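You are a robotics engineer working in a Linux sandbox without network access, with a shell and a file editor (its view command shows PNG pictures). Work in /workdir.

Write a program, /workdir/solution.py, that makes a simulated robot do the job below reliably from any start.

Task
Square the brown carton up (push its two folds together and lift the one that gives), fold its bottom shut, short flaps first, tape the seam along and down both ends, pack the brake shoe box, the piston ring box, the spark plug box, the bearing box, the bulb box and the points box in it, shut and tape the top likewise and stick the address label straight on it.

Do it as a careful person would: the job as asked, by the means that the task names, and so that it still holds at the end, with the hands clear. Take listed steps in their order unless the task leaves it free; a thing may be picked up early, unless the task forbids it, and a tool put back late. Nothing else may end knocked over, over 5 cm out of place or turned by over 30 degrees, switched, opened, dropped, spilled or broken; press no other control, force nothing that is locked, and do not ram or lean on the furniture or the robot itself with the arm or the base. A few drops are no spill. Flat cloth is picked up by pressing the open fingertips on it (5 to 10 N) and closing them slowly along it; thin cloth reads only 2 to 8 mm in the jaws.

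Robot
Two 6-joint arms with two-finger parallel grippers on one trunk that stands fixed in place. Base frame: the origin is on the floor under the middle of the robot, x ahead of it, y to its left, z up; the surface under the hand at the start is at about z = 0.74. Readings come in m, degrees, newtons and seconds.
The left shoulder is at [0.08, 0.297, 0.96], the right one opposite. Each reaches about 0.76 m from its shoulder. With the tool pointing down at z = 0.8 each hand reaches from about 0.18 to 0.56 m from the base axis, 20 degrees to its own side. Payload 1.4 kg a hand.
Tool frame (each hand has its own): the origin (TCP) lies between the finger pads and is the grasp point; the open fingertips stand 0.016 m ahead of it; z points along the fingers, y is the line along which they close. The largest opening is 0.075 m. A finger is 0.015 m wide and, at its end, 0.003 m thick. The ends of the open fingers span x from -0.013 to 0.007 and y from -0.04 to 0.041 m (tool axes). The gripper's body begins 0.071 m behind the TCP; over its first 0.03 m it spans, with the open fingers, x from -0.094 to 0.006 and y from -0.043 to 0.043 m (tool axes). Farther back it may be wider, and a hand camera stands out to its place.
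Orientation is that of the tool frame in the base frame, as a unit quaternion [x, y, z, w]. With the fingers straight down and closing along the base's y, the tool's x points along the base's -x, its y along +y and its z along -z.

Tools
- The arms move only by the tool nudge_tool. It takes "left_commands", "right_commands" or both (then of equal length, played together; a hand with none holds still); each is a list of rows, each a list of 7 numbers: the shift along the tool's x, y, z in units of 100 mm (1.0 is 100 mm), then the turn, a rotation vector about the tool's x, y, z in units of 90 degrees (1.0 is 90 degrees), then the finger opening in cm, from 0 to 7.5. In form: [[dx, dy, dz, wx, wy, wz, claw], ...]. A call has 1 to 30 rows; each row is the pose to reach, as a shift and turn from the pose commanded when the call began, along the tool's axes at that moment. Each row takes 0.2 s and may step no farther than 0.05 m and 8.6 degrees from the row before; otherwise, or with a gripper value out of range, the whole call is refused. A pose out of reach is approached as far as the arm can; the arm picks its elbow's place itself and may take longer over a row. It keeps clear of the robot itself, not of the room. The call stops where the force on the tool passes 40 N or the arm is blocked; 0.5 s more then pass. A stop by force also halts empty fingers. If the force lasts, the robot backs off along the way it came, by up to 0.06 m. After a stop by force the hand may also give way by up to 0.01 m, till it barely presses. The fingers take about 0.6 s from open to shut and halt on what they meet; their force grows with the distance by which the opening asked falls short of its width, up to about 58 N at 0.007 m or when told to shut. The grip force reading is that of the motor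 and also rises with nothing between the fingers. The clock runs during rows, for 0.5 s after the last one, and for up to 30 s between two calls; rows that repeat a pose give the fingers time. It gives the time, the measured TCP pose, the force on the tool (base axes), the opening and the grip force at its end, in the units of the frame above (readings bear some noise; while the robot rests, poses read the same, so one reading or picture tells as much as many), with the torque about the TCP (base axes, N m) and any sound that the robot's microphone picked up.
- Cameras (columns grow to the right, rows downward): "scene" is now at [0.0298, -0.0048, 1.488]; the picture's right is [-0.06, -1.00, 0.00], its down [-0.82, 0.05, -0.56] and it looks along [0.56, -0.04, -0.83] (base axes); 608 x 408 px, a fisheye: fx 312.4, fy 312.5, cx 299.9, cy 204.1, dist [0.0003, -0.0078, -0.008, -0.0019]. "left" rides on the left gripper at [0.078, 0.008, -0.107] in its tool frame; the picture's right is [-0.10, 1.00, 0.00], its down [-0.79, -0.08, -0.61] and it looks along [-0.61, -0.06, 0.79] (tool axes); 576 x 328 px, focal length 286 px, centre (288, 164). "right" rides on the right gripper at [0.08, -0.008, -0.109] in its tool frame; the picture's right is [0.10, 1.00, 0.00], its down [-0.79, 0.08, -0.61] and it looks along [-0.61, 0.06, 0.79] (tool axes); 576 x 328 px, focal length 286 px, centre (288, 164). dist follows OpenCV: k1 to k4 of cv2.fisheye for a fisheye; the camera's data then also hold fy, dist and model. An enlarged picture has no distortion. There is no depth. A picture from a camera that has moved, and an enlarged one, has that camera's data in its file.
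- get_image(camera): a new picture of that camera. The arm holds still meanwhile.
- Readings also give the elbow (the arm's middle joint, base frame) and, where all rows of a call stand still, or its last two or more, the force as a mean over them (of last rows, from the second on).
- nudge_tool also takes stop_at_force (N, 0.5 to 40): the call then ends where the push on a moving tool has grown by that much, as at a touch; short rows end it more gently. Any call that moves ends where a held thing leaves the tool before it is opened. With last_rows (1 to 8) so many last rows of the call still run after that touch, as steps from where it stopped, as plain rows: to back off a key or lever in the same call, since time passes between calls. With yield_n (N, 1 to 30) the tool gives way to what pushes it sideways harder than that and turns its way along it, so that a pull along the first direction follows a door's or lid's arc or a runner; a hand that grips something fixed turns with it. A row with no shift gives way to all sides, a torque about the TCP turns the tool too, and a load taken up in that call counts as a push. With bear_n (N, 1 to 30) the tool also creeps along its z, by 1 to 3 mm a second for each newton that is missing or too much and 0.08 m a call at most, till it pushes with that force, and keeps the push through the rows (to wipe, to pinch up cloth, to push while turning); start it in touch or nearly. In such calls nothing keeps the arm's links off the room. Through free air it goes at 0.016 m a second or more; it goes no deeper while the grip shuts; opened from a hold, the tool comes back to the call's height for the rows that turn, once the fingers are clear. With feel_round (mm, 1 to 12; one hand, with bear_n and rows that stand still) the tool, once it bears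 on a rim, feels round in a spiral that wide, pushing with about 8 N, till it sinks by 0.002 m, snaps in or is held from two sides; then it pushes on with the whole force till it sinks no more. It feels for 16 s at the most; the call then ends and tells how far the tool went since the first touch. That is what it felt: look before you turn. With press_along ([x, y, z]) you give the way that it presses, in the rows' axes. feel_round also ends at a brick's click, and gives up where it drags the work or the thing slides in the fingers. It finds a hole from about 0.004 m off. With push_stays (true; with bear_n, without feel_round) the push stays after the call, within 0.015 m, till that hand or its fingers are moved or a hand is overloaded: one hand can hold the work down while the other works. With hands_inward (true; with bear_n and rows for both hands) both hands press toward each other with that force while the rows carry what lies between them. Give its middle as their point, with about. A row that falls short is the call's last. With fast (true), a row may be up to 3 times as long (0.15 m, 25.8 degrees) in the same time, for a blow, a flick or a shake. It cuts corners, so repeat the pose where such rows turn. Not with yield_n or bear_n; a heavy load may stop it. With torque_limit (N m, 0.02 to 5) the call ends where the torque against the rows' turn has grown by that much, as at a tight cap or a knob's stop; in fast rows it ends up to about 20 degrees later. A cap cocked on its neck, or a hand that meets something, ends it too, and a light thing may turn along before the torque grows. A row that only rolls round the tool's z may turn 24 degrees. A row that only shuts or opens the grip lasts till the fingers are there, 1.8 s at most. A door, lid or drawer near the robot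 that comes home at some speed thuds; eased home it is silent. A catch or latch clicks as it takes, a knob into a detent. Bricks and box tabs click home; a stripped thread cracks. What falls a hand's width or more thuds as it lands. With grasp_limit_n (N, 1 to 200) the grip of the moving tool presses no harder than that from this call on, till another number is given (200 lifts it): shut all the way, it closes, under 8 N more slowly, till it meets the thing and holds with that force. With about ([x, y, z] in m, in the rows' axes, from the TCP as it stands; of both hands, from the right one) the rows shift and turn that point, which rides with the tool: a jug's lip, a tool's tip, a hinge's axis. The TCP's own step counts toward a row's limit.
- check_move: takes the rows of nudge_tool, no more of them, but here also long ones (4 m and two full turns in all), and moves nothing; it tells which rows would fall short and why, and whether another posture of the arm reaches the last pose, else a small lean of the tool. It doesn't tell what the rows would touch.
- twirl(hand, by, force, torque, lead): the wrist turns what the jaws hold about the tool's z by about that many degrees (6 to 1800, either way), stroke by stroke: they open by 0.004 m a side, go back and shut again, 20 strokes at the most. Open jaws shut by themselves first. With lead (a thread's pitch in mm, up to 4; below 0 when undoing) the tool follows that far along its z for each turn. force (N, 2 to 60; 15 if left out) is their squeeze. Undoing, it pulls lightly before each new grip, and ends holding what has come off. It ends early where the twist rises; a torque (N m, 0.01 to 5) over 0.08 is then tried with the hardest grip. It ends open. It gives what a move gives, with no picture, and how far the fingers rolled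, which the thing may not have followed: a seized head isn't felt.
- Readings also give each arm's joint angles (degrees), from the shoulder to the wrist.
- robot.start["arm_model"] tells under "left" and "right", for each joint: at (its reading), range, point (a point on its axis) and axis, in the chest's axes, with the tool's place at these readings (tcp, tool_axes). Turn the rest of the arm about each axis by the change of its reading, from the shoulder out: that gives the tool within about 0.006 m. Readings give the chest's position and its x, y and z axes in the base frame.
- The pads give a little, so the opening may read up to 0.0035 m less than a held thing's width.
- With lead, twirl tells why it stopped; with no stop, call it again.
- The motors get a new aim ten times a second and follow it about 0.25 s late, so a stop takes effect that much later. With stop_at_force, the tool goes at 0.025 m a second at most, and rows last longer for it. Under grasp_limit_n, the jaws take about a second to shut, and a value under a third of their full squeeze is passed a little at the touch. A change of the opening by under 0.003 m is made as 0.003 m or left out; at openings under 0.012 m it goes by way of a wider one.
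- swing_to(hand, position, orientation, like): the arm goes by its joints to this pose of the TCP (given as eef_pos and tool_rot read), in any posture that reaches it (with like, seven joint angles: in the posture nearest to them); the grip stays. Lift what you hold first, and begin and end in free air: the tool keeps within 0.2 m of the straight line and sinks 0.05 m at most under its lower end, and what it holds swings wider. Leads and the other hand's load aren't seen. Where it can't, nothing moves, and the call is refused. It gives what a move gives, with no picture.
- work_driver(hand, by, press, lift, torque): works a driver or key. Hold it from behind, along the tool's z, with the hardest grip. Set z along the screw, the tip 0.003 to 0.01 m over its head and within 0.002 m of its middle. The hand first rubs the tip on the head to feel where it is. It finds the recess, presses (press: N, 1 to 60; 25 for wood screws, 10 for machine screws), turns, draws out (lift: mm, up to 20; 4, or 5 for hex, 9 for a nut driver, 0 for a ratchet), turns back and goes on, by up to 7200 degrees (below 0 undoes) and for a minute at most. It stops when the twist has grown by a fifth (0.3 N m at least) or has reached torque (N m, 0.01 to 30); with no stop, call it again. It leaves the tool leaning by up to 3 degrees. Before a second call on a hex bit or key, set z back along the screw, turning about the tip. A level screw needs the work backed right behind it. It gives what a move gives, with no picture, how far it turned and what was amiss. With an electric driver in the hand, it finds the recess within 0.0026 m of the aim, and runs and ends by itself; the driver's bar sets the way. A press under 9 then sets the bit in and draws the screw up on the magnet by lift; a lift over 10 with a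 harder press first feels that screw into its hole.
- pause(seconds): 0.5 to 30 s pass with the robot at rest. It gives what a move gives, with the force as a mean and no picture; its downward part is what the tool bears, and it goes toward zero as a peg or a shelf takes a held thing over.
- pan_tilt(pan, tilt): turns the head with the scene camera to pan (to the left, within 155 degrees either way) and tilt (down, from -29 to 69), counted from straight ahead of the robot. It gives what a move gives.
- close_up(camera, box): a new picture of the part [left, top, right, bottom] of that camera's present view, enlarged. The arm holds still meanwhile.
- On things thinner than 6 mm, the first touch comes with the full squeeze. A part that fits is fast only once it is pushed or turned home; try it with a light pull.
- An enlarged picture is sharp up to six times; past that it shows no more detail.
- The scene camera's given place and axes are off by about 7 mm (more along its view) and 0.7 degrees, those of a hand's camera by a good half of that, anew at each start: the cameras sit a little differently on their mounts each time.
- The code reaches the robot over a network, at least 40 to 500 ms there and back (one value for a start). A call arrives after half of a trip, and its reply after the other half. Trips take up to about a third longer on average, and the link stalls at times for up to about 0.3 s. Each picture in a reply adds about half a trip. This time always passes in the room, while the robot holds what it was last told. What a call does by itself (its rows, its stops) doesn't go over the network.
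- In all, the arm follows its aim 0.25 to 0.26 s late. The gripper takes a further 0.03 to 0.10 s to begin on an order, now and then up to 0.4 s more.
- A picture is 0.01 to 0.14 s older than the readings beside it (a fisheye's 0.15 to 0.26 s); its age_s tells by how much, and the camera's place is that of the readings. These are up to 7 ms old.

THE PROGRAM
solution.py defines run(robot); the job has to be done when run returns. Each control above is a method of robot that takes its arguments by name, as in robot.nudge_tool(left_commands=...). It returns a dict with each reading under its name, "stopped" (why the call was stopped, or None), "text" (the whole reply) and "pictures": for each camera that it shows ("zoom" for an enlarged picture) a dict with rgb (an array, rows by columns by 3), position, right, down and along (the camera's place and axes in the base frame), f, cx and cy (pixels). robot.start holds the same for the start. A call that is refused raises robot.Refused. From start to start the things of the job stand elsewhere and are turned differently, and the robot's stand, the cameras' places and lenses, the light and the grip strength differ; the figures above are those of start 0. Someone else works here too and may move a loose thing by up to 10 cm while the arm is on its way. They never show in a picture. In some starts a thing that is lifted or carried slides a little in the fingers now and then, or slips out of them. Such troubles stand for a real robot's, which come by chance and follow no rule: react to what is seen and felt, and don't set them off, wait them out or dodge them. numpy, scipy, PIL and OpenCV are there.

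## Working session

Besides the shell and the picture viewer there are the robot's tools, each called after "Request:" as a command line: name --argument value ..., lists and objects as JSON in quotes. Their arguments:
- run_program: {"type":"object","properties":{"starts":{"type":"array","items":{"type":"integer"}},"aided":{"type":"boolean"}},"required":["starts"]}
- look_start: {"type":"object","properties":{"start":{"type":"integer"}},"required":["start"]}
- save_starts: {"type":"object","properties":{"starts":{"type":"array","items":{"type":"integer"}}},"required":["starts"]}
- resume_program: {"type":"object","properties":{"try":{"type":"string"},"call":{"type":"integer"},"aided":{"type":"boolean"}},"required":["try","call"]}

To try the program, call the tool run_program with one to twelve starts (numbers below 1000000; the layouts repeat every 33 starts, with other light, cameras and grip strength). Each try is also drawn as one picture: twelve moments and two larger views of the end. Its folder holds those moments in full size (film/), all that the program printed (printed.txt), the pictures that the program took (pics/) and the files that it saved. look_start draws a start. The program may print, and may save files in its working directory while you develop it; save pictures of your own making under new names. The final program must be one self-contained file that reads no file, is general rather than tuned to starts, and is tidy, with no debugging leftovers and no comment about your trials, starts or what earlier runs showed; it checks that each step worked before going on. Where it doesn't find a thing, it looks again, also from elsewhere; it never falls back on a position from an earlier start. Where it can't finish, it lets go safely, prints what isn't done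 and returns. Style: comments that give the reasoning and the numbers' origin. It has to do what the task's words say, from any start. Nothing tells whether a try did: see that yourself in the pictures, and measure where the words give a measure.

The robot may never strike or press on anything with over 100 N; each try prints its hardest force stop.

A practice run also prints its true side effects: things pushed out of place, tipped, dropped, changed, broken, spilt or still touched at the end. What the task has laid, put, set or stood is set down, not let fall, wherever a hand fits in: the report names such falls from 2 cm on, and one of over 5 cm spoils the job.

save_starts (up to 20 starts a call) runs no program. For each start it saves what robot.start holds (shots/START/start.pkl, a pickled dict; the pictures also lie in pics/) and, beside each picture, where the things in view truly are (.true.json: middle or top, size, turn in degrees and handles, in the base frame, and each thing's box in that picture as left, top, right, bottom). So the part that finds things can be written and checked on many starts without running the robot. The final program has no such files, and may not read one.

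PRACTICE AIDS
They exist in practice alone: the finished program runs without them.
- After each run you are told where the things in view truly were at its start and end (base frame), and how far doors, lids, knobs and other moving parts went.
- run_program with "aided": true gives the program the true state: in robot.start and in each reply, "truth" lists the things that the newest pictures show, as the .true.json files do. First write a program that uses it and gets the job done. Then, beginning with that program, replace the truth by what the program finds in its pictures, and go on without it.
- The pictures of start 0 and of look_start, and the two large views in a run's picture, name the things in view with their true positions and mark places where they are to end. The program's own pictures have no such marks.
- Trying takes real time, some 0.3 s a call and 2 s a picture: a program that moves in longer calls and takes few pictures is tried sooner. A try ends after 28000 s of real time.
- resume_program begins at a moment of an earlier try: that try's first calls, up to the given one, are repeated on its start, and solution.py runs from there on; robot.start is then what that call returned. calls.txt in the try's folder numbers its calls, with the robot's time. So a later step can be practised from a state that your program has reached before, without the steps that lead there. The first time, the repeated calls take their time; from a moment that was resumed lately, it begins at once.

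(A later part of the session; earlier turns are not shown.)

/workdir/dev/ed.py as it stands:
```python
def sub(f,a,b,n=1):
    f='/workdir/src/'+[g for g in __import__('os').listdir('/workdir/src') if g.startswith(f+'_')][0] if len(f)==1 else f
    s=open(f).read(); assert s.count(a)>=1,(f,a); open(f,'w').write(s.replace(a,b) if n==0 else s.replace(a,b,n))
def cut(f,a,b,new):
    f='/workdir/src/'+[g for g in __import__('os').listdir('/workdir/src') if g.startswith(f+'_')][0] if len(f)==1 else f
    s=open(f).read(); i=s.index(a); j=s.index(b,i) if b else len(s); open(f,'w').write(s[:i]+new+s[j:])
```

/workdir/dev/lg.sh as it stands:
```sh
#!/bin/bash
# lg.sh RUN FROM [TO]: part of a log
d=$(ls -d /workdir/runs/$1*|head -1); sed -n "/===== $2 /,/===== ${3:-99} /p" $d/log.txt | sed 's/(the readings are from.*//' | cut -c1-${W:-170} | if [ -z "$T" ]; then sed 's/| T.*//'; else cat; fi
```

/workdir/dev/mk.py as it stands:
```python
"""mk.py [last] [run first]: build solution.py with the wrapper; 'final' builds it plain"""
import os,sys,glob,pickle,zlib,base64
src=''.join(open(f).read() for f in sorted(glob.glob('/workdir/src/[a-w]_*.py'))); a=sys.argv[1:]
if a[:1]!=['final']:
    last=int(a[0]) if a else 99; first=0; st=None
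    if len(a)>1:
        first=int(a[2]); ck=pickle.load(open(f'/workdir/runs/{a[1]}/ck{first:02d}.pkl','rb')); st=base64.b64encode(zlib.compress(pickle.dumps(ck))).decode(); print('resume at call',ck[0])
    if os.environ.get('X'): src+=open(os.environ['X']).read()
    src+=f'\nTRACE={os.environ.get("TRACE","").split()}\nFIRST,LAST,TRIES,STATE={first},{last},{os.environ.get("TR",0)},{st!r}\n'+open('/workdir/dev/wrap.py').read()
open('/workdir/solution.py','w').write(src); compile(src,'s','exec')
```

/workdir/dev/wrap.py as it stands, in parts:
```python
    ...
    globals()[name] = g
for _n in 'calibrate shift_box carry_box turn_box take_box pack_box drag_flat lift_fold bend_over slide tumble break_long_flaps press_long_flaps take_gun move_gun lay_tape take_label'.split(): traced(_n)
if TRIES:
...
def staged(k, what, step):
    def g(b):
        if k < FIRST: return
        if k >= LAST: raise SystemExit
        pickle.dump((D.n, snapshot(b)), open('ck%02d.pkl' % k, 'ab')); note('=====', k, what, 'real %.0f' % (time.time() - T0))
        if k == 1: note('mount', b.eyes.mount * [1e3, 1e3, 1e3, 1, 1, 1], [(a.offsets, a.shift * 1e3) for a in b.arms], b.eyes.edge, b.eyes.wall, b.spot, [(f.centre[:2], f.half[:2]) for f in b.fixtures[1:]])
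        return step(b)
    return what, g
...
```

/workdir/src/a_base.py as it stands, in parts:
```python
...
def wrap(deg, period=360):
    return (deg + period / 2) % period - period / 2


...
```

Request:
resume_program --try "061_start0" --call 294 --aided true

```text
start 0: the program ran to its end; ended at 556 s after 48 calls; force stops 0; side effects: none; picture: runs/069_start0/film.png
truly, at the start (base frame, m): brown carton middle [0.344, 0.078, 0.742], turned -83.0 degrees; brake shoe box middle [0.569, 0.407, 0.758], turned 79.0 degrees; brown carton inside top [0.299, 0.073, 0.818], turned -83.0 degrees; piston ring box middle [0.601, 0.225, 0.749], turned -52.0 degrees; spark plug box middle [0.479, 0.257, 0.753], turned 71.0 degrees; bearing box middle [0.683, 0.36, 0.751], turned 177.0 degrees; bulb box middle [0.35, 0.361, 0.759], turned -169.0 degrees; points box middle [0.346, 0.254, 0.752], turned 110.0 degrees; address label middle [0.535, -0.438, 0.815], turned -96.0 degrees; brown carton back bottom flap middle [0.273, -0.081, 0.751], turned to 0.0 degrees (shut 90.0, open 0.0); brown carton back wall middle [0.361, -0.071, 0.751], turned to 178.0 degrees (shut 90.0, open 0.0); brown carton front bottom flap middle [0.255, 0.068, 0.742], turned to 0.0 degrees (shut 90.0, open 0.0); brown carton left bottom flap middle [0.255, 0.103, 0.748], turned to 0.0 degrees (shut 90.0, open 0.0); brown carton left wall middle [0.339, 0.113, 0.748], turned to 2.0 degrees (shut 90.0, open 0.0); brown carton back top flap middle [0.449, -0.06, 0.751], turned to 0.0 degrees (shut 90.0, open 0.0); brown carton left top flap middle [0.424, 0.123, 0.748], turned to 0.0 degrees (shut 90.0, open 0.0)
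truly, at the end (base frame, m): brown carton middle [0.354, 0.041, 0.866], turned -66.0 degrees; brake shoe box middle [0.57, 0.41, 0.758], turned 79.0 degrees; brown carton inside top [0.424, 0.073, 0.911], turned -66.0 degrees; piston ring box middle [0.496, 0.437, 0.749], turned 0.0 degrees; spark plug box middle [0.407, 0.437, 0.753], turned 16.0 degrees; bearing box middle [0.683, 0.36, 0.751], turned 177.0 degrees; bulb box middle [0.35, 0.361, 0.759], turned -169.0 degrees; points box middle [0.422, 0.377, 0.752], turned -164.0 degrees; address label middle [0.535, -0.438, 0.815], turned -96.0 degrees; brown carton right bottom flap middle [0.474, -0.043, 0.951], turned to 7.9 degrees (shut 90.0, open 0.0); brown carton left bottom flap middle [0.389, 0.134, 0.944], turned to 36.4 degrees (shut 90.0, open 0.0); brown carton right wall middle [0.475, -0.048, 0.866], turned to 75.4 degrees (shut 90.0, open 0.0); red tape gun middle [0.428, -0.282, 0.769], turned 6.0 degrees; brown carton left wall middle [0.385, 0.157, 0.866], turned to 75.4 degrees (shut 90.0, open 0.0); label feeder middle [0.561, -0.441, 0.777], turned -96.0 degrees; brown carton back bottom flap middle [0.506, 0.068, 0.955], turned to -1.4 degrees (shut 90.0, open 0.0)
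truly, parts that move: brown carton back bottom flap turns from 90 (shut) to 0 (open) degrees: 0 at the start, -3.9 to 0 on the way, -1.4 at the end; brown carton back wall turns from 90 (shut) to 0 (open) degrees: 178 at the start, 45 to 178 on the way, 94.3 at the end; brown carton front bottom flap turns from 90 (shut) to 0 (open) degrees: 0 at the start, -33.7 to 0 on the way, -16.9 at the end; brown carton left bottom flap turns from 90 (shut) to 0 (open) degrees: 0 at the start, 0 to 64.9 on the way, 36.4 at the end; brown carton left wall turns from 90 (shut) to 0 (open) degrees: 2 at the start, 2 to 135 on the way, 75.4 at the end; brown carton back top flap turns from 90 (shut) to 0 (open) degrees: 0 at the start, 0 to 0 on the way, 0 at the end; brown carton left top flap turns from 90 (shut) to 0 (open) degrees: 0 at the start, 0 to 0.7 on the way, 0.6 at the end; brown carton right wall turns from 90 (shut) to 0 (open) degrees: 91.7 at the start, 71.5 to 135 on the way, 75.4 at the end
Stopped: a short flap has not stayed down. Not done: folding the short bottom flaps, folding the long bottom flaps, taping the bottom, laying the carton down, standing it upright, packing the boxes, folding the short top flaps, folding the long top flaps, taping the top, sticking on the label, putting the tape gun back
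calls 342 t 555.7 real 193
```

```bash
cd /workdir; T=1 W=190 dev/lg.sh 069 3 | head -80
```

```text
296  397.7 ===== 3 test real 3
296  397.7 > bend_over
298  402.9      r [0.439 0.033 0.938] e[ 1 -1  1] r1 o0.0 | T[0.446 0.103 0.742] y-1 t0 rw=92
299  402.9 carton Tube [ 0.44   0.101 -1.75  92.   ] T[0.446 0.103 0.742] y-1 t0 rw=92
300  409.4      r [0.438 0.121 0.855] e[ -3 -14   2] r2 F7 o0.0 | T[0.444 0.087 0.742] y-2 t0 rw=135
302  424.2      r [0.433 0.038 0.934] e[-5  4 -3] r1 o0.0 | T[0.439 0.072 0.742] y-2 t0 rw=93
304  428.2 carton Tube [ 0.434  0.071 -1.75  92.5  ] T[0.439 0.072 0.742] y-2 t0 rw=93
306  444.0 carton Tube [ 0.434  0.07  -1.75  93.   ] T[0.439 0.072 0.742] y-2 t0 rw=93
306  444.0 > bend_over
308  449.0      r [0.433 0.005 0.94 ] e[ 1 -1  3] r1 o0.0 | T[0.439 0.072 0.742] y-2 t0 rw=93
309  450.0      r [0.432 0.007 0.938] e[0 0 1] r1 o0.0 | T[0.439 0.072 0.742] y-2 t0 rw=93
310  450.0 carton Tube [ 0.433  0.069 -2.    93.   ] T[0.439 0.072 0.742] y-2 t0 rw=93
311  456.2      r [0.432 0.089 0.854] e[ -3 -15   1] r2 F7 o0.0 | T[0.437 0.054 0.742] y-2 t0 rw=135
313  486.0      r [0.427 0.008 0.923] e[ -5   4 -14] r1 o0.0 | T[0.432 0.038 0.742] y-2 t0 rw=93
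315  489.8 carton Tube [ 0.428  0.036 -2.    93.   ] T[0.432 0.038 0.742] y-2 t0 rw=93
317  505.6 carton Tube [ 0.428  0.036 -2.    93.   ] T[0.432 0.038 0.742] y-2 t0 rw=93
317  505.6 > tumble
318  505.6 carton Tube [ 0.428  0.036 -2.    93.   ] T[0.432 0.038 0.742] y-2 t0 rw=93
320  511.4      l [0.408 0.183 0.817] e[0 0 0] r1 o0.0 r [ 0.4   -0.101  0.822] e[ 2 -1  2] r1 o0.0 
321  512.4      l [0.408 0.182 0.816] e[0 0 0] r1 o0.0 r [ 0.399 -0.101  0.821] e[ 1 -1  1] r1 o0.0 
322  512.4 carton Tube [ 0.428  0.036 -2.25  93.   ] T[0.432 0.038 0.742] y-2 t0 rw=93
323  513.8      l [0.406 0.163 0.817] e[-2 -1  0] r1 o0.0 r [ 0.391 -0.083  0.816] e[-7  0 -4] r0 o0.0 
324  514.8      l [0.406 0.163 0.817] e[-2 -1  0] r1 o0.0 r [ 0.398 -0.081  0.82 ] e[-1  2  0] r1 o0.0 
325  516.5      l [0.408 0.157 0.816] e[1 2 0] r1 F4 o0.0 r [ 0.401 -0.075  0.821] e[ 1 -2  1] r0 F4 o0.0 
326  522.4      l [0.385 0.143 0.911] e[-3  1  0] r1 F4 o0.0 r [ 0.433 -0.084  0.911] e[ 1 -2  0] r2 F4 o0.0 
327  524.2      l [0.39  0.143 0.891] e[2 1 4] r1 F4 o0.0 r [ 0.435 -0.085  0.893] e[ 3 -2  6] r2 F4 o0.0 
328  526.0      l [0.379 0.181 0.893] e[-2 -2 -8] r1 o0.0 r [ 0.438 -0.123  0.902] e[-1  1  0] r1 o0.0 
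330  530.0 carton Carton [ 0.406  0.028 11.25  -3.75  -2.5    0.     0.     0.   ] T[0.411 0.034 0.866] y11 t90 rw=86
330  530.0 ===== 4 folding the short bottom flaps real 150
330  530.0 > slide
331  530.0 carton Carton [ 0.406  0.029 11.5   -3.938 -2.5    0.     0.    -1.25 ] T[0.411 0.034 0.866] y11 t90 rw=86
333  536.1      l [0.355 0.161 0.958] e[-2  1 -3] r1 o0.0 r [ 0.412 -0.111  0.959] e[ 0  0 -1] r1 o0.0 | T[0.411 0.034 0.866] y11 t90 rw=86
334  537.1      l [0.355 0.16  0.958] e[-2  0 -2] r1 o0.0 r [ 0.412 -0.11   0.959] e[ 0  0 -1] r1 o0.0 | T[0.411 0.034 0.866] y11 t90 rw=86
335  538.1      l [0.356 0.16  0.958] e[-1  0 -2] r1 o0.0 r [ 0.412 -0.11   0.959] e[ 0  0 -1] r1 o0.0 | T[0.411 0.034 0.866] y11 t90 rw=86
336  539.0      l [0.358 0.16  0.961] e[0 0 0] r1 o0.0 r [ 0.412 -0.11   0.959] e[ 0  0 -1] r1 o0.0 | T[0.411 0.034 0.866] y11 t90 rw=86
337  539.0 carton Carton [ 0.405  0.029 11.25  -3.75  -3.75   0.     1.25  -1.25 ] T[0.411 0.034 0.866] y11 t90 rw=86
338  543.8      l [0.379 0.101 0.931] e[11 -7 65] r7 F3 o0.0 r [ 0.422 -0.07   0.899] e[ 21 -13  33] r6 F3 o0.0 | T[0.44  0.065 0.865] y23 t90 bbf=-4 fbf=-33 lbf=64 rbf=19 rw=72
340  552.2      l [0.358 0.156 0.99 ] e[ 0 -3 -4] r1 o0.0 r [ 0.409 -0.105  0.985] e[-3  3 -9] r1 o0.0 | T[0.424 0.072 0.866] y24 t90 fbf=-17 lbf=36 rbf=8 rw=75
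342  555.7 carton Carton [  0.425   0.054  23.75  -14.625  -1.25    8.75  -13.75    8.75 ] T[0.424 0.072 0.866] y24 t90 fbf=-17 lbf=36 rbf=8 rw=75
342  555.7 PRINT Stopped: a short flap has not stayed down. Not done: folding the short bottom flaps, folding the long bottom flaps, taping the bottom, laying the carton down, standing it up
342  555.7 END real 193
```

```bash
cd /workdir/dev; sed -i "s/drag_flat lift_fold/drag_flat fold_short_flaps lift_fold/" wrap.py; python - <<'E'
from ed import *
sub('/workdir/dev/wrap.py',"        return step(b)","        return globals().get(step.__name__, step)(b)")
E
TRACE=fold_short_flaps TR=1 python mk.py 5 069_start0 4
```

```text
resume at call 330
```

Request:
resume_program --try "069_start0" --call 330 --aided true

```text
start 0: the program ran to its end; ended at 565 s after 44 calls; force stops 0; side effects: none; picture: runs/070_start0/film.png
truly, at the start (base frame, m): brown carton middle [0.344, 0.078, 0.742], turned -83.0 degrees; brake shoe box middle [0.569, 0.407, 0.758], turned 79.0 degrees; brown carton inside top [0.299, 0.073, 0.818], turned -83.0 degrees; piston ring box middle [0.601, 0.225, 0.749], turned -52.0 degrees; spark plug box middle [0.479, 0.257, 0.753], turned 71.0 degrees; bearing box middle [0.683, 0.36, 0.751], turned 177.0 degrees; bulb box middle [0.35, 0.361, 0.759], turned -169.0 degrees; points box middle [0.346, 0.254, 0.752], turned 110.0 degrees; address label middle [0.535, -0.438, 0.815], turned -96.0 degrees; brown carton back bottom flap middle [0.273, -0.081, 0.751], turned to 0.0 degrees (shut 90.0, open 0.0); brown carton back wall middle [0.361, -0.071, 0.751], turned to 178.0 degrees (shut 90.0, open 0.0); brown carton front bottom flap middle [0.255, 0.068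, 0.742], turned to 0.0 degrees (shut 90.0, open 0.0); brown carton left bottom flap middle [0.255, 0.103, 0.748], turned to 0.0 degrees (shut 90.0, open 0.0); brown carton left wall middle [0.339, 0.113, 0.748], turned to 2.0 degrees (shut 90.0, open 0.0); brown carton back top flap middle [0.449, -0.06, 0.751], turned to 0.0 degrees (shut 90.0, open 0.0); brown carton left top flap middle [0.424, 0.123, 0.748], turned to 0.0 degrees (shut 90.0, open 0.0)
truly, at the end (base frame, m): brown carton middle [0.354, 0.044, 0.866], turned -67.0 degrees; brake shoe box middle [0.57, 0.41, 0.758], turned 79.0 degrees; brown carton inside top [0.425, 0.073, 0.911], turned -67.0 degrees; piston ring box middle [0.496, 0.437, 0.749], turned 0.0 degrees; spark plug box middle [0.407, 0.437, 0.753], turned 16.0 degrees; bearing box middle [0.683, 0.36, 0.751], turned 177.0 degrees; bulb box middle [0.35, 0.361, 0.759], turned -169.0 degrees; points box middle [0.422, 0.377, 0.752], turned -164.0 degrees; address label middle [0.535, -0.438, 0.815], turned -96.0 degrees; brown carton right bottom flap middle [0.472, -0.042, 0.951], turned to 8.1 degrees (shut 90.0, open 0.0); brown carton left bottom flap middle [0.391, 0.136, 0.943], turned to 38.2 degrees (shut 90.0, open 0.0); brown carton right wall middle [0.473, -0.047, 0.866], turned to 76.3 degrees (shut 90.0, open 0.0); red tape gun middle [0.428, -0.282, 0.769], turned 6.0 degrees; brown carton left wall middle [0.387, 0.16, 0.866], turned to 76.3 degrees (shut 90.0, open 0.0); label feeder middle [0.561, -0.441, 0.777], turned -96.0 degrees; brown carton back bottom flap middle [0.507, 0.069, 0.955], turned to -1.4 degrees (shut 90.0, open 0.0)
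truly, parts that move: brown carton back bottom flap turns from 90 (shut) to 0 (open) degrees: 0 at the start, -3.8 to 0 on the way, -1.4 at the end; brown carton back wall turns from 90 (shut) to 0 (open) degrees: 178 at the start, 45 to 178 on the way, 103.7 at the end; brown carton front bottom flap turns from 90 (shut) to 0 (open) degrees: 0 at the start, -33.8 to 0 on the way, -17.3 at the end; brown carton left bottom flap turns from 90 (shut) to 0 (open) degrees: 0 at the start, 0 to 67.5 on the way, 38.2 at the end; brown carton left wall turns from 90 (shut) to 0 (open) degrees: 2 at the start, 2 to 85.7 on the way, 76.3 at the end; brown carton back top flap turns from 90 (shut) to 0 (open) degrees: 0 at the start, 0 to 1.5 on the way, 1.5 at the end; brown carton left top flap turns from 90 (shut) to 0 (open) degrees: 0 at the start, 0 to 0.6 on the way, 0.5 at the end; brown carton right top flap turns from 90 (shut) to 0 (open) degrees: 0 at the start, -2.8 to 0 on the way, -1.5 at the end
Stopped: a short flap has not stayed down. Not done: folding the short bottom flaps, folding the long bottom flaps, taping the bottom, laying the carton down, standing it upright, packing the boxes, folding the short top flaps, folding the long top flaps, taping the top, sticking on the label, putting the tape gun back
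calls 374 t 564.5 real 221
```

```bash
cd /workdir; W=170 dev/lg.sh 070 4 | sed -n 5,36p; sed -n 1,30p dev/h2.py | cut -c1-200
```

```text
335  536.6      l [0.356 0.16  0.959] e[-1  0 -1] r1 o0.0 r [ 0.413 -0.111  0.96 ] e[1 0 0] r1 o0.0 
336  536.6            T[0.411 0.034 0.866] y11 t90 rw=86 f [1.2, 0.7, 0.4] [-1.6, -0.5, 1.0] le=[0.39, 0.139, 0.866] ri=[0.434, -0.08, 0.866]
337  536.6 carton Carton [ 0.406  0.029 11.25  -3.562 -2.5    0.     0.    -1.25 ] T[0.411 0.034 0.866] y11 t90 rw=86
338  538.2      l [0.355 0.144 0.967] e[-4 -7  2] r2 F4 o0.0 r [ 0.405 -0.092  0.968] e[-5  9  4] r2 F4 o0.0 
339  538.2            T[0.411 0.034 0.866] y11 t90 rw=86 f [1.3, 1.2, 0.2] [2.7, -1.7, 1.4] le=[0.39, 0.139, 0.866] ri=[0.434, -0.08, 0.866]
340  539.1      l [0.36  0.132 0.966] e[-3 -3 -2] r1 F3 o0.0 r [ 0.403 -0.081  0.963] e[-4  4 -4] r2 F3 o0.0 
341  539.1            T[0.41  0.037 0.866] y12 t90 lbf=8 rbf=7 rw=86 f [-0.1, 3.8, 0.1] [6.0, -2.5, 0.0] le=[0.389, 0.14, 0.866] ri=[0.435, -0.079, 0.866]
342  540.3      l [0.362 0.119 0.96 ] e[-3  2 -5] r1 F3 o0.0 r [ 0.405 -0.076  0.952] e[  2  -8 -12] r2 F3 o0.0 
343  540.3            T[0.411 0.037 0.866] y12 t90 lbf=24 rbf=14 rw=85 f [-3.4, 4.2, -1.1] [1.8, -6.1, 0.6] le=[0.389, 0.141, 0.866] ri=[0.435, -0.078, 0.866]
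344  541.5      l [0.362 0.108 0.956] e[-7  6  0] r2 F4 o0.0 r [ 0.403 -0.069  0.94 ] e[  3 -16 -17] r4 F4 o0.0 
345  541.5            T[0.426 0.06  0.866] y24 t90 fbf=-11 lbf=35 rbf=13 rw=71 f [-0.1, 8.4, 6.1] [3.8, -7.7, 1.8] le=[0.388, 0.138, 0.866] ri=[0.477, -0.067, 0.866]
346  542.7      l [0.363 0.1   0.949] e[-8 10  6] r3 F4 o0.0 r [ 0.402 -0.07   0.93 ] e[  4 -29 -13] r6 F4 o0.0 
347  542.7            T[0.426 0.06  0.866] y24 t90 fbf=-18 lbf=47 rbf=12 rw=70 f [-0.9, 9.8, 9.6] [-3.7, -11.3, 2.9] le=[0.389, 0.138, 0.866] ri=[0.477, -0.067, 0.866]
348  543.8      l [0.366 0.096 0.943] e[-7 13 16] r1 F4 o0.0 r [ 0.404 -0.071  0.917] e[  8 -38 -10] r8 F4 o0.0 
349  543.8            T[0.429 0.061 0.866] y24 t90 fbf=-25 lbf=55 rbf=3 rw=70 f [-5.1, 10.7, 11.9] [-2.1, -10.6, 2.0] le=[0.391, 0.139, 0.866] ri=[0.48, -0.066, 0.866]
350  544.9      l [0.367 0.094 0.938] e[-6 12 28] r1 F3 o0.0 r [ 0.403 -0.073  0.902] e[  7 -41  -8] r7 F3 o0.0 
351  544.9            T[0.429 0.061 0.866] y24 t90 fbf=-32 lbf=62 rbf=9 rw=71 f [-4.0, 9.7, 17.2] [-0.1, -9.3, 3.6] le=[0.391, 0.139, 0.866] ri=[0.48, -0.066, 0.866]
352  546.0      l [0.37  0.094 0.935] e[-3  9 42] r3 F3 o0.0 r [ 0.41  -0.072  0.901] e[ 13 -37   8] r6 F3 o0.0 
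353  546.0            T[0.431 0.062 0.866] y24 t90 fbf=-33 lbf=63 rbf=14 rw=71 f [-3.1, 6.5, 21.7] [0.4, -8.1, 7.3] le=[0.394, 0.14, 0.866] ri=[0.482, -0.065, 0.866]
354  547.1      l [0.374 0.097 0.933] e[ 3  3 55] r5 F3 o0.0 r [ 0.417 -0.071  0.9  ] e[ 18 -26  22] r6 F3 o0.0 
355  547.1            T[0.435 0.064 0.866] y24 t90 bbf=-4 fbf=-34 lbf=64 rbf=18 rw=71 f [-3.4, 6.6, 25.9] [-1.5, -7.8, 10.5] le=[0.398, 0.142, 0.866] ri=[0.486, -0.063, 0
356  548.0      l [0.381 0.102 0.929] e[13 -5 63] r8 F3 o0.0 r [ 0.427 -0.069  0.898] e[ 25 -11  32] r7 F3 o0.0 
357  548.0            T[0.443 0.067 0.865] y24 t90 bbf=-4 fbf=-34 lbf=64 rbf=19 rw=72 f [-3.1, 3.1, 27.0] [-0.9, -4.2, 11.3] le=[0.406, 0.147, 0.864] ri=[0.494, -0.059, 0
359  553.7      l [0.389 0.102 0.927] e[21 -2 59] r9 o0.0 r [ 0.431 -0.066  0.897] e[ 30 -11  28] r8 o0.0 
360  553.7            T[0.449 0.068 0.863] y23 t90 bbf=-3 fbf=-34 lbf=67 rbf=20 rw=74 f [-3.7, 7.1, 23.6] [-1.9, -10.7, 8.0] le=[0.412, 0.151, 0.863] ri=[0.498, -0.056, 0
361  554.9      l [0.39  0.101 0.931] e[18 11 49] r7 o0.0 r [ 0.431 -0.065  0.898] e[ 33 -24  16] r10 o0.0 
362  554.9            T[0.449 0.068 0.863] y23 t90 fbf=-34 lbf=68 rbf=19 rw=74 f [-1.2, 5.7, 20.3] [4.9, -3.6, 7.3] le=[0.412, 0.151, 0.863] ri=[0.498, -0.056, 0.863]
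363  556.0      l [0.385 0.099 0.932] e[12 16 32] r6 o0.0 r [ 0.425 -0.066  0.9  ] e[ 28 -33   0] r10 o0.0 
364  556.0            T[0.444 0.066 0.864] y23 t90 fbf=-33 lbf=68 rbf=15 rw=74 f [-1.9, 7.5, 16.8] [7.0, -5.0, 5.3] le=[0.408, 0.149, 0.864] ri=[0.493, -0.057, 0.864]
365  557.1      l [0.376 0.095 0.935] e[ 3 14 15] r4 o0.0 r [ 0.414 -0.07   0.904] e[ 17 -38 -16] r10 o0.0 
366  557.1            T[0.434 0.061 0.866] y23 t90 fbf=-30 lbf=67 rbf=8 rw=76 f [0.7, 5.5, 10.2] [5.9, -5.5, 2.2] le=[0.398, 0.146, 0.866] ri=[0.483, -0.061, 0.866]
367  558.3      l [0.372 0.1   0.936] e[ 0 13 -2] r4 o0.0 r [ 0.404 -0.069  0.908] e[  7 -31 -30] r10 o0.0 
def run(robot):
    B=Bot(robot); B.Rt.cg=0; top=.917
    B.joint('left',V(.25,.45,.98),DOWN,0)
    park_gun(B); B.joint('right',V(.3,-.3,.98),DOWN,0)
    C,y,R0=state(B); t=B.truth['address label']; az=t['yaw']+90; A=hdir(az); L=V(*t['centre'])
    turn_cw(B,C,y,V(.44,.04,0),-3,top); C,y,R0=state(B)
    if y>6: turn_short(B,C,y,V(.42,.04,0),-5,top); C,y,R0=state(B)
    R=labR(az,30); E=L-A*.040
    via(B,'right',V(.33,-.35,1.0),labR(30,45),3)
    via(B,'right',tip(E-A*.05+Z*.08,R),R,3); B.go(right=(tip(E-A*.045+Z*.002,R),R),hold=1); e=B.Rt.cp-B.Rt.p; B.go(right=(B.Rt.cp+e,R),hold=1)
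    B.go(right=(tip(E+e,R),R,2.2),v=.008,hold=1)
    B.go(right=(None,None,0),hold=4,grasp_limit_n=20)
    B.go(right=(tip(E+e-A*.1+Z*.12,R),R),v=.008,hold=1); B.pic('right'); lab(B,'off')
    R=labR(y+90,30); P=lambda u,h,w=-.028:C+R0@V(w,u,0)+Z*(top+h)
    via(B,'right',tip(P(-.12,.11),R),R,0); B.go(right=(tip(P(-.025,.095),R),R),hold=2); e=B.Rt.cp-B.Rt.p
    def z(tag):
        zoom_at(B,'scene',P(0,0),.28); t=B.truth['address label']; print(tag,np.round((V(*t['centre'])-P(0,0,0))@R0*1e3),t['yaw']-y,t['tilt'],t['foot_top_z'],np.round((B.Rt.p+B.Rt.R[:,2]*.016-P(0,0,0)
    for u,h in ((-.025,.07),(-.035,.05),(-.045,.025),(-.05,.008)):
        B.go(right=(tip(P(u,h),R)+e,R),v=.008,hold=1); z(h)
    RL=R0@rot(X,-40)@DOWN@rot(Z,-40)
    via(B,'left',tip(P(.12,.06),RL),RL,0); B.go(left=[press(1,P(.035,.02),RL),press(1,P(.035,0),RL),press(1,P(.035,0),RL,-Z*5)],v=.012,hold=2); z('press')
    B.go(right=(None,None,1),hold=3); z('open')
    B.go(right=(B.Rt.cp-R0[:,1]*.035+Z*.004,),v=.005,hold=1); z('back')
    B.go(right=(B.Rt.cp-R0[:,1]*.07+Z*.04,),v=.01,hold=1); z('away')
    B.go(left=[press(1,P(u,0),RL,-Z*4) for u in (.02,0,-.02,-.045)],v=.008,hold=1); z('wiped')
    B.go(left=[press(1,P(-.045,.03),RL),press(1,P(.12,.06),RL)]); z('done')
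```

```bash
cd /workdir/src; cat h_carton.py
```

```text
# ----------------------------------------------------------------------------------------- carton

def between(start, end, t):
    """A carton part of the way to the place of another."""
    return replace(start, centre=lerp(start.centre, end.centre, t),
                   yaw=start.yaw + t * (end.yaw - start.yaw))


def both(bench, goal, stages):
    """Paths for both arms, from goal(side, *stage) for each stage; side is 1 for the left."""
    return {arm: [goal(arm.side, *stage) for stage in stages] for arm in bench.arms}


def drag_flat(bench, target):
    """Slide the flat carton under the fingertips of both hands."""
    start = bench.carton

    def goal(side, t, above, force=0):
        tube = between(start, target, t)
        return Goal(tube.at(0, 0.115 * side - 0.075, TABLE + 0.009 + above),
                    tube.axes @ rot(Y, -12) @ rot(X, -20 * side) @ DOWN, 0, -force * Z)

    bench.approach({arm: goal(arm.side, 0, 0.05) for arm in bench.arms})
    bench.rig.move(both(bench, goal, [(0, 0), (0, 0, 3.5), (0.5, 0, 3.5), (1, 0, 3.5)]), step=0.01)
    for arm in bench.arms:
        arm.correct([X, Y], gain=1)  # the hands lag under the table's friction
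    bench.rig.move(both(bench, goal, [(1, 0, 3.5)] * 3 + [(1, 0), (1, 0.06)]), step=0.015)
    bench.rest()
    bench.see_carton(between(start, target, 1), start)


def lift_fold(bench):
    """Push the two folds together and lift the right one until the carton is past square."""
    rig, tube, right = bench.rig, bench.carton, bench.right

    def pose(angle, radius, above=0.0, gap=0.0, force=0):
        """Both hands: the left one at its fold, the right one on the arc of the other."""
        foot = tube.at(0, LONG + gap, TABLE + np.interp(angle, (75, 100), (-0.003, 0.004)))
        tip = tube.at(0, -LONG - radius * cos(angle), TABLE + above + radius * sin(angle))
        push = force * unit(tip - foot)
        return (Goal(foot, tube.axes @ rot(X, -np.interp(angle, (45, 100), (42, 58))) @ DOWN, 0,
                     push * FLAT),
                Goal(tip, tube.axes @ rot(X, np.interp(angle, (15, 50), (22, 42))) @ DOWN, 0, -push))

    def move(stages, **options):
        rig.move(dict(zip(bench.arms, map(list, zip(*stages)))), **options)

    def span():
        return norm(bench.left.tip - right.tip)

    start = tube.rise * (tube.rise >= 10)
    outside = pose(start, FOLD + 0.012, gap=0.012)
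    bench.approach({arm: goal.moved(0.05 * Z) for arm, goal in zip(bench.arms, outside)})
    move([outside], step=0.012)
    if not start:
        # Flat, the carton is a straight strut that gives only to a push in line with its creases.
        # The right fold lies from 5 to 12 mm above the table, so the hand feels for the table.
        move([[goal.moved(-0.012 * Z) for goal in outside]], step=0.005, hold=2)
        for height in right.tip[2] - TABLE + vec(0.0075, 0.0095, 0.006):
            move([pose(0, FOLD + 0.01, height + up, 0.005) for up in (0.02, 0)], step=0.008, hold=1)
            rig.settle(right, within=0.0008)
            move([pose(0, FOLD - 0.01, height)], step=0.005, hold=1)
            right.correct([Z])
            move([pose(0, FOLD - 0.006, height, force=4)], hold=2)
            if span() < 2 * LONG + FOLD - 0.02:
                raise Trouble("a finger has slid over its fold")
            move([pose(0, FOLD - 0.004, height, force=13)], hold=2)
            flat = span()
            move([pose(a, FOLD - 0.004, height, force=f) for a, f in ((10, 13), (20, 11), (26, 9))],
                 step=0.006, hold=1)
            if span() < flat - 0.003:  # by 6 mm if it has opened, not at all if it has only tipped
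                break
            move([pose(0, FOLD, height, force=f) for f in (3, 0)], step=0.01)
        else:
            raise Trouble("the fold does not give")
        right.trim, start = np.zeros(3), 26
    # The right fingertip runs 10 mm inside the fold's arc, so that it can't slip off outwards.
    move([pose(a, 0.14, 0.002, force=np.interp(a, (30, 75), (4, 2.5)))
          for a in np.linspace(start + 4, 118, 9)], step=0.008)
    rig.pause(4)
    move([pose(a, 0.14, 0.002) for a in (105, 90, 75, 60)] + [pose(50, 0.19, 0.02, 0.04)], step=0.012)
    bench.carton = replace(tube, rise=70)
    bench.rest()
    bench.see_carton(bench.carton, tube)


def bend_over(bench):
    """Lean the carton over as far as its creases go, by a fingertip on its top. Held there for
    five seconds, they spring back by 45 degrees, which leaves it square."""
    rig, tube = bench.rig, bench.carton

    def goal(angle, down=0, above=0.0):
        tip = tube.at(0, 0.04 - LONG - FOLD * cos(angle), TABLE + 2 * CARD + FOLD * sin(angle) + above)
        aside = down * np.interp(angle, (70, 115), (0.5, 0))
        return Goal(tip, tube.axes @ rot(X, 25) @ DOWN, 0, tube.axes @ vec(0, aside, -down))

    bench.approach({bench.right: goal(tube.rise, above=0.04)})
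    rig.move({bench.right: [goal(tube.rise, above=-0.002)]
              + [goal(a, np.interp(a, (75, 100), (4, 7))) for a in np.linspace(tube.rise, 135, 7)]},
             step=0.008)
    rig.pause(5)
    rig.move({bench.right: [goal(a, down) for a, down in ((135, 3), (120, 3), (105, 2), (92, 0))]
              + [goal(92, above=0.04)]}, step=0.01)
    bench.carton = replace(tube, rise=90)
    bench.rest()
    bench.see_carton(bench.carton, tube)


def square(bench):
    bench.see_carton()
    for _ in range(3):
        if bench.carton.rise < 10 and shifted(bench.carton, squaring_place(bench), 0.015, 6):
            drag_flat(bench, squaring_place(bench))
    if bench.carton.rise < 62:
        lift_fold(bench)
    if 62 <= bench.carton.rise < 85:
        bend_over(bench)
    if bench.carton.rise < 85:
        raise Trouble("the carton is not square")


def pinches(bench, arm, start, end, wall):
    """How easily, and with what tool axes, a hand can push on a wall's middle along the way."""
    towards, tilt, roll = grid(range(-60, 61, 15), range(35, 80, 10), range(-180, 180, 20))
    ease = np.full(len(tilt), np.inf)
    for t in (0, 0.5, 1):
        carton = between(start, end, t)
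        point, normal = on_wall(carton, wall)
        # The hand turns by half as much as the carton.
        axes = tilted(bearing(-normal) + towards + (0.5 - t) * (end.yaw - start.yaw) / 2, tilt, roll)
        things = bench.things(bench.carton) + carton.blocks()
        alive = ease > 0
        ease[alive] = np.minimum(ease[alive], bench.ease(arm, point + 0.012 * normal, axes[alive],
                                                         things, 0))
        if t == 0:
            first = axes
    # Fingers that point at the wall hold by their tips; their backs are slippery.
    merit = np.minimum(ease, 1.2) + 0.7 * cos(towards) * sin(tilt) - 0.0005 * abs(roll)
    return ease[merit.argmax()], first[merit.argmax()]


def on_wall(carton, wall):
    """The point of a wall at which it is pinched, and its outer normal."""
    normal = carton.axes @ SIDES[wall]
    height = TABLE + SHORT if isinstance(carton, Tube) else carton.top - 0.035
    return carton.centre + normal * (LONG if wall % 2 else SHORT) + height * Z, normal


def slide(bench, target):
    """Slide and turn the carton to a place, pinched between the fingertips of both hands."""
    rig = bench.rig
    for _ in range(8):
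        start = bench.see_carton()
        if not shifted(start, target, 0.016, 5):
            return
        aim = replace(target, yaw=start.yaw + wrap(target.yaw - start.yaw, 180))
        strokes = int(abs(aim.yaw - start.yaw) / 40) + 1
        walls = (LEFT_SIDE, RIGHT_SIDE) if isinstance(start, Tube) else range(4)
        plans = []
        for share, wall in product(np.array([1, 0.6, 0.3]) / strokes, walls):
            if on_wall(start, wall)[1][1] > 0 and (not plans or max(p[0] for p in plans) < 0.9):
                end = between(start, aim, share)
                sides = {1: wall, -1: (wall + 2) % 4}
                found = {arm.side: pinches(bench, arm, start, end, sides[arm.side])
                         for arm in bench.arms}
                plans.append((min(ease for ease, _ in found.values()), end, sides, found))
        ease, end, sides, found = max(plans, key=lambda plan: plan[0])
        if ease < 0.3:
            raise Trouble("the carton stands where the hands can't take it")
        force = 5 if bench.boxes() else 8  # more for the packed carton

        def goal(side, t, gap, force=0):
            point, normal = on_wall(between(start, end, t), sides[side])
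            return Goal(point + gap * normal, rot(Z, t * (end.yaw - start.yaw) / 2) @ found[side][1],
                        0, -force * normal)

        bench.approach({arm: goal(arm.side, 0, 0.03) for arm in bench.arms})
        rig.move(both(bench, goal, [(0, 0.001)] + [(t, 0.001, force) for t in np.linspace(0, 1, 5)]),
                 step=0.008, turn=2, hold=1)
        for arm in bench.arms:  # make up for the lag along the walls
            arm.correct([np.cross(Z, on_wall(end, sides[arm.side])[1]), Z], gain=1)
        rig.move(both(bench, goal, [(1, 0.001, force)] * 3 + [(1, 0.001), (1, 0.035)]), step=0.012)
        bench.carton = end
        bench.rest()
    raise Trouble("the carton does not go to its place")


def middle(carton):
    """The point halfway between the middles of the two short walls."""
    if isinstance(carton, Tube):
        return carton.at(0, -SHORT * cos(carton.rise), TABLE + SHORT + CARD / 2)
    return carton.at(0, 0, -WALL / 2)


def tumble(bench, result):
    """Lift the carton by its short walls, turn it a quarter turn away from the robot, set it down.

    Between two single fingertips an open carton would fold up again. So the left hand is open:
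    its two fingertips keep their wall upright and turn it, and the right hand only pushes.
    """
    rig, start = bench.rig, bench.see_carton()
    heights = vec(middle(start)[2], middle(result)[2]) - TABLE

    def goal(side, t, gap, force=0, lift=0.0):
        axes = rot(Z, lerp(start.yaw, result.yaw, t))
        height = TABLE + lift + heights @ vec(cos(90 * t), sin(90 * t))  # of its lowest edge: lift
        centre = lerp(middle(start), middle(result), t) * FLAT + height * Z
        # Held high and near, the hands stay above the boxes, and its weight helps the turn.
        tip = centre + axes @ rot(Y, 90 * t) @ vec(-0.025, side * (LONG + gap), -0.002 * side)
        tilt, lean, roll, jaws = (45 - 50 * t, 48 * side, -20 * side, 0)
        return Goal(tip, axes @ rot(Y, -tilt) @ rot(X, -lean) @ DOWN @ rot(Z, roll), jaws,
                    axes @ vec(0, -side * force, force / 8))

    bench.approach({arm: goal(arm.side, 0, 0.03) for arm in bench.arms})
    rig.move(both(bench, goal, [(0, 0.012)]), step=0.008)
    rig.settle(*bench.arms, within=0.002)
    rig.move(both(bench, goal, [(0, 0.003), (0, 0.003, 4)]), step=0.008, hold=2)
    rig.move(both(bench, goal, [(t, 0.003, 4, 0.02) for t in np.linspace(0, 1, 10)]),
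             step=0.008, turn=3.5, hold=1)
    for arm in bench.arms:
        arm.correct([X, Z])
    rig.move(both(bench, goal, [(1, 0.003, 4, -0.004)]), step=0.006, hold=2)
    rig.move(both(bench, goal, [(1, 0.003), (1, 0.045, 0, 0.01)]), step=0.012)
    bench.carton = result
    bench.rest()
    if type(bench.see_carton(result, start)) is not type(result):
        raise Trouble("the carton has not turned over")


def stand_on_top(bench):
    """From lying to standing on the edges of its top flaps."""
    if isinstance(bench.see_carton(), Tube):
        square(bench)
        tumble(bench, Carton(bench.spot, SHORT_FLAPS_YAW, inverted=True))


def lay_down(bench):
    carton = bench.see_carton()
    if isinstance(carton, Carton):
        slide(bench, replace(carton, centre=bench.spot + 0.02 * X, yaw=0))
        tumble(bench, Tube(bench.spot + 0.02 * X, 0, 90, taped=True))


def stand_upright(bench):
    if isinstance(bench.see_carton(), Tube):
        tumble(bench, packing_place(bench))


# ------------------------------------------------------------------------------------------ flaps

# Each hand has to come at its flap from outside; these yaws of the carton leave both the reach.
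SHORT_FLAPS_YAW, SEAM_YAW, LABEL_YAW = 10, 66, 105


def on_flap(carton, side, angle, radius, axes, force=0):
    """Shut fingers on the outer face of a flap, that far from its hinge, pressing on it."""
    hinge, flap = carton.flap(side, angle)
    return Goal(hinge + flap @ vec(CARD, 0, radius), axes, 0, -force * flap[:, 0])


def fold_short_flaps(bench):
    """Both at once, so that the pushes cancel. Held at 154 degrees, they spring back to level."""
    slide(bench, replace(bench.carton, centre=bench.spot, yaw=SHORT_FLAPS_YAW))
    rig, carton = bench.rig, bench.carton

    def goal(side, angle, force=0, away=0):
        # The hands come upright as they dip between the long flaps.
        lean = np.interp(angle, (0, 60, 100, 150), (55, 38, 18, 2))
        tilt = np.interp(angle, (0, 100), (-10, 8) if side > 0 else (25, 14))
        axes = carton.axes @ rot(Y, -tilt) @ rot(X, -side * lean) @ DOWN
        pose = on_flap(carton, LEFT_SIDE if side > 0 else RIGHT_SIDE, angle, 0.054, axes, force)
        return pose.moved(carton.axes @ vec(-0.022, 0.06 * side * away, 0.04 * away))

    bench.approach({arm: goal(arm.side, -25) for arm in bench.arms})
    rig.move(both(bench, goal, [(a, 3.5) for a in np.linspace(-15, 154, 10)]))
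    rig.pause(4)
    rig.move(both(bench, goal, [(a,) for a in np.linspace(150, 45, 6)] + [(45, 0, 1)]))
    bench.carton = replace(carton, flaps=vec(0, 90, 0, 90))
    bench.rest()
    if bench.see_carton(bench.carton, carton).flaps[1::2].min() < 55:
        raise Trouble("a short flap has not stayed down")


def break_long_flaps(bench):
    """Start the stiff creases of the long flaps with open jaws: one finger bears on the wall at
    the hinge while the other levers the flap over. The two hands push against each other."""
    rig, carton = bench.rig, bench.carton

    def goal(side, angle, out, above, force=0):
        normal = carton.axes[:, 0] * side
        across = Z * cos(angle) - normal * sin(angle)  # from the lower finger to the upper one
        pointing = -Z * sin(angle) - normal * cos(angle)
        # The hands come in askew, and the left one upside down, to stay within their joints.
        swing, roll = (34, -5) if side > 0 else (15, 1)
        across = rot(pointing, roll) @ across
        lower = carton.at(side * (SHORT + 0.003 + out), 0, above)
        return Goal(lower + 0.039 * across, frame(rot(across, swing) @ pointing, -side * across),
                    WIDE, -force * normal)

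    bench.approach({arm: goal(arm.side, 38, 0.075, 0) for arm in bench.arms})
    for stage in ((38, 0.052, -0.004), (38, 0.04, -0.004, 4), (38, 0.02, -0.004, 7),
                  (38, 0, -0.004, 10), (52, 0, -0.015, 7), (62, 0, -0.015, 6)):
        rig.move(both(bench, goal, [stage]), step=0.008, turn=3)
        for arm in bench.arms:
            arm.correct([Z])
    rig.pause(2.5)
    rig.move(both(bench, goal, [(52, 0, -0.015), (40, 0.01, 0), (38, 0.075, 0.02)]), step=0.015, turn=4)
    bench.carton = replace(carton, flaps=vec(35, 90, 35, 90))


def press_long_flaps(bench):
    """Press both long flaps level for a while; they then rest about half shut."""
    rig, carton = bench.rig, bench.carton

    def goal(side, angle, force=0, away=0):
        first, last = ((-76, 52, -117), (-75, 49, -92)) if side > 0 else ((83, 44, 124), (86, 47, 86))
        axes = rot(Z, carton.yaw - SEAM_YAW) @ tilted(*lerp(first, last, angle / 90))
        pose = on_flap(carton, FAR_SIDE if side > 0 else NEAR_SIDE, angle, 0.05, axes, force)
        return pose.moved(away * (side * carton.axes[:, 0] + 0.4 * Z))

    bench.approach({arm: goal(arm.side, 15, 0, 0.03) for arm in bench.arms})
    rig.move(both(bench, goal, [(a, np.interp(a, (20, 50, 90), (0, 4, 7)))
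                                for a in np.linspace(20, 90, 7)]), step=0.012)
    rig.pause(3.5)
    rig.move(both(bench, goal, [(80,), (60,), (40,), (40, 0, 0.07)]))
    bench.carton = replace(carton, flaps=vec(45, 90, 45, 90))


def fold_long_flaps(bench):
    slide(bench, replace(bench.carton, centre=bench.spot, yaw=SEAM_YAW))
    if bench.carton.flaps[::2].min() < 22:
        break_long_flaps(bench)
        bench.rest()
        if bench.see_carton().flaps[::2].min() < 15:
            raise Trouble("a long flap has not given way")
    press_long_flaps(bench)
    bench.rest()
    # The open hand that is to hold them down spans flaps that are shut by 32 degrees or more.
    if bench.see_carton().flaps[::2].min() < 35:
        raise Trouble("a long flap has sprung back")
```

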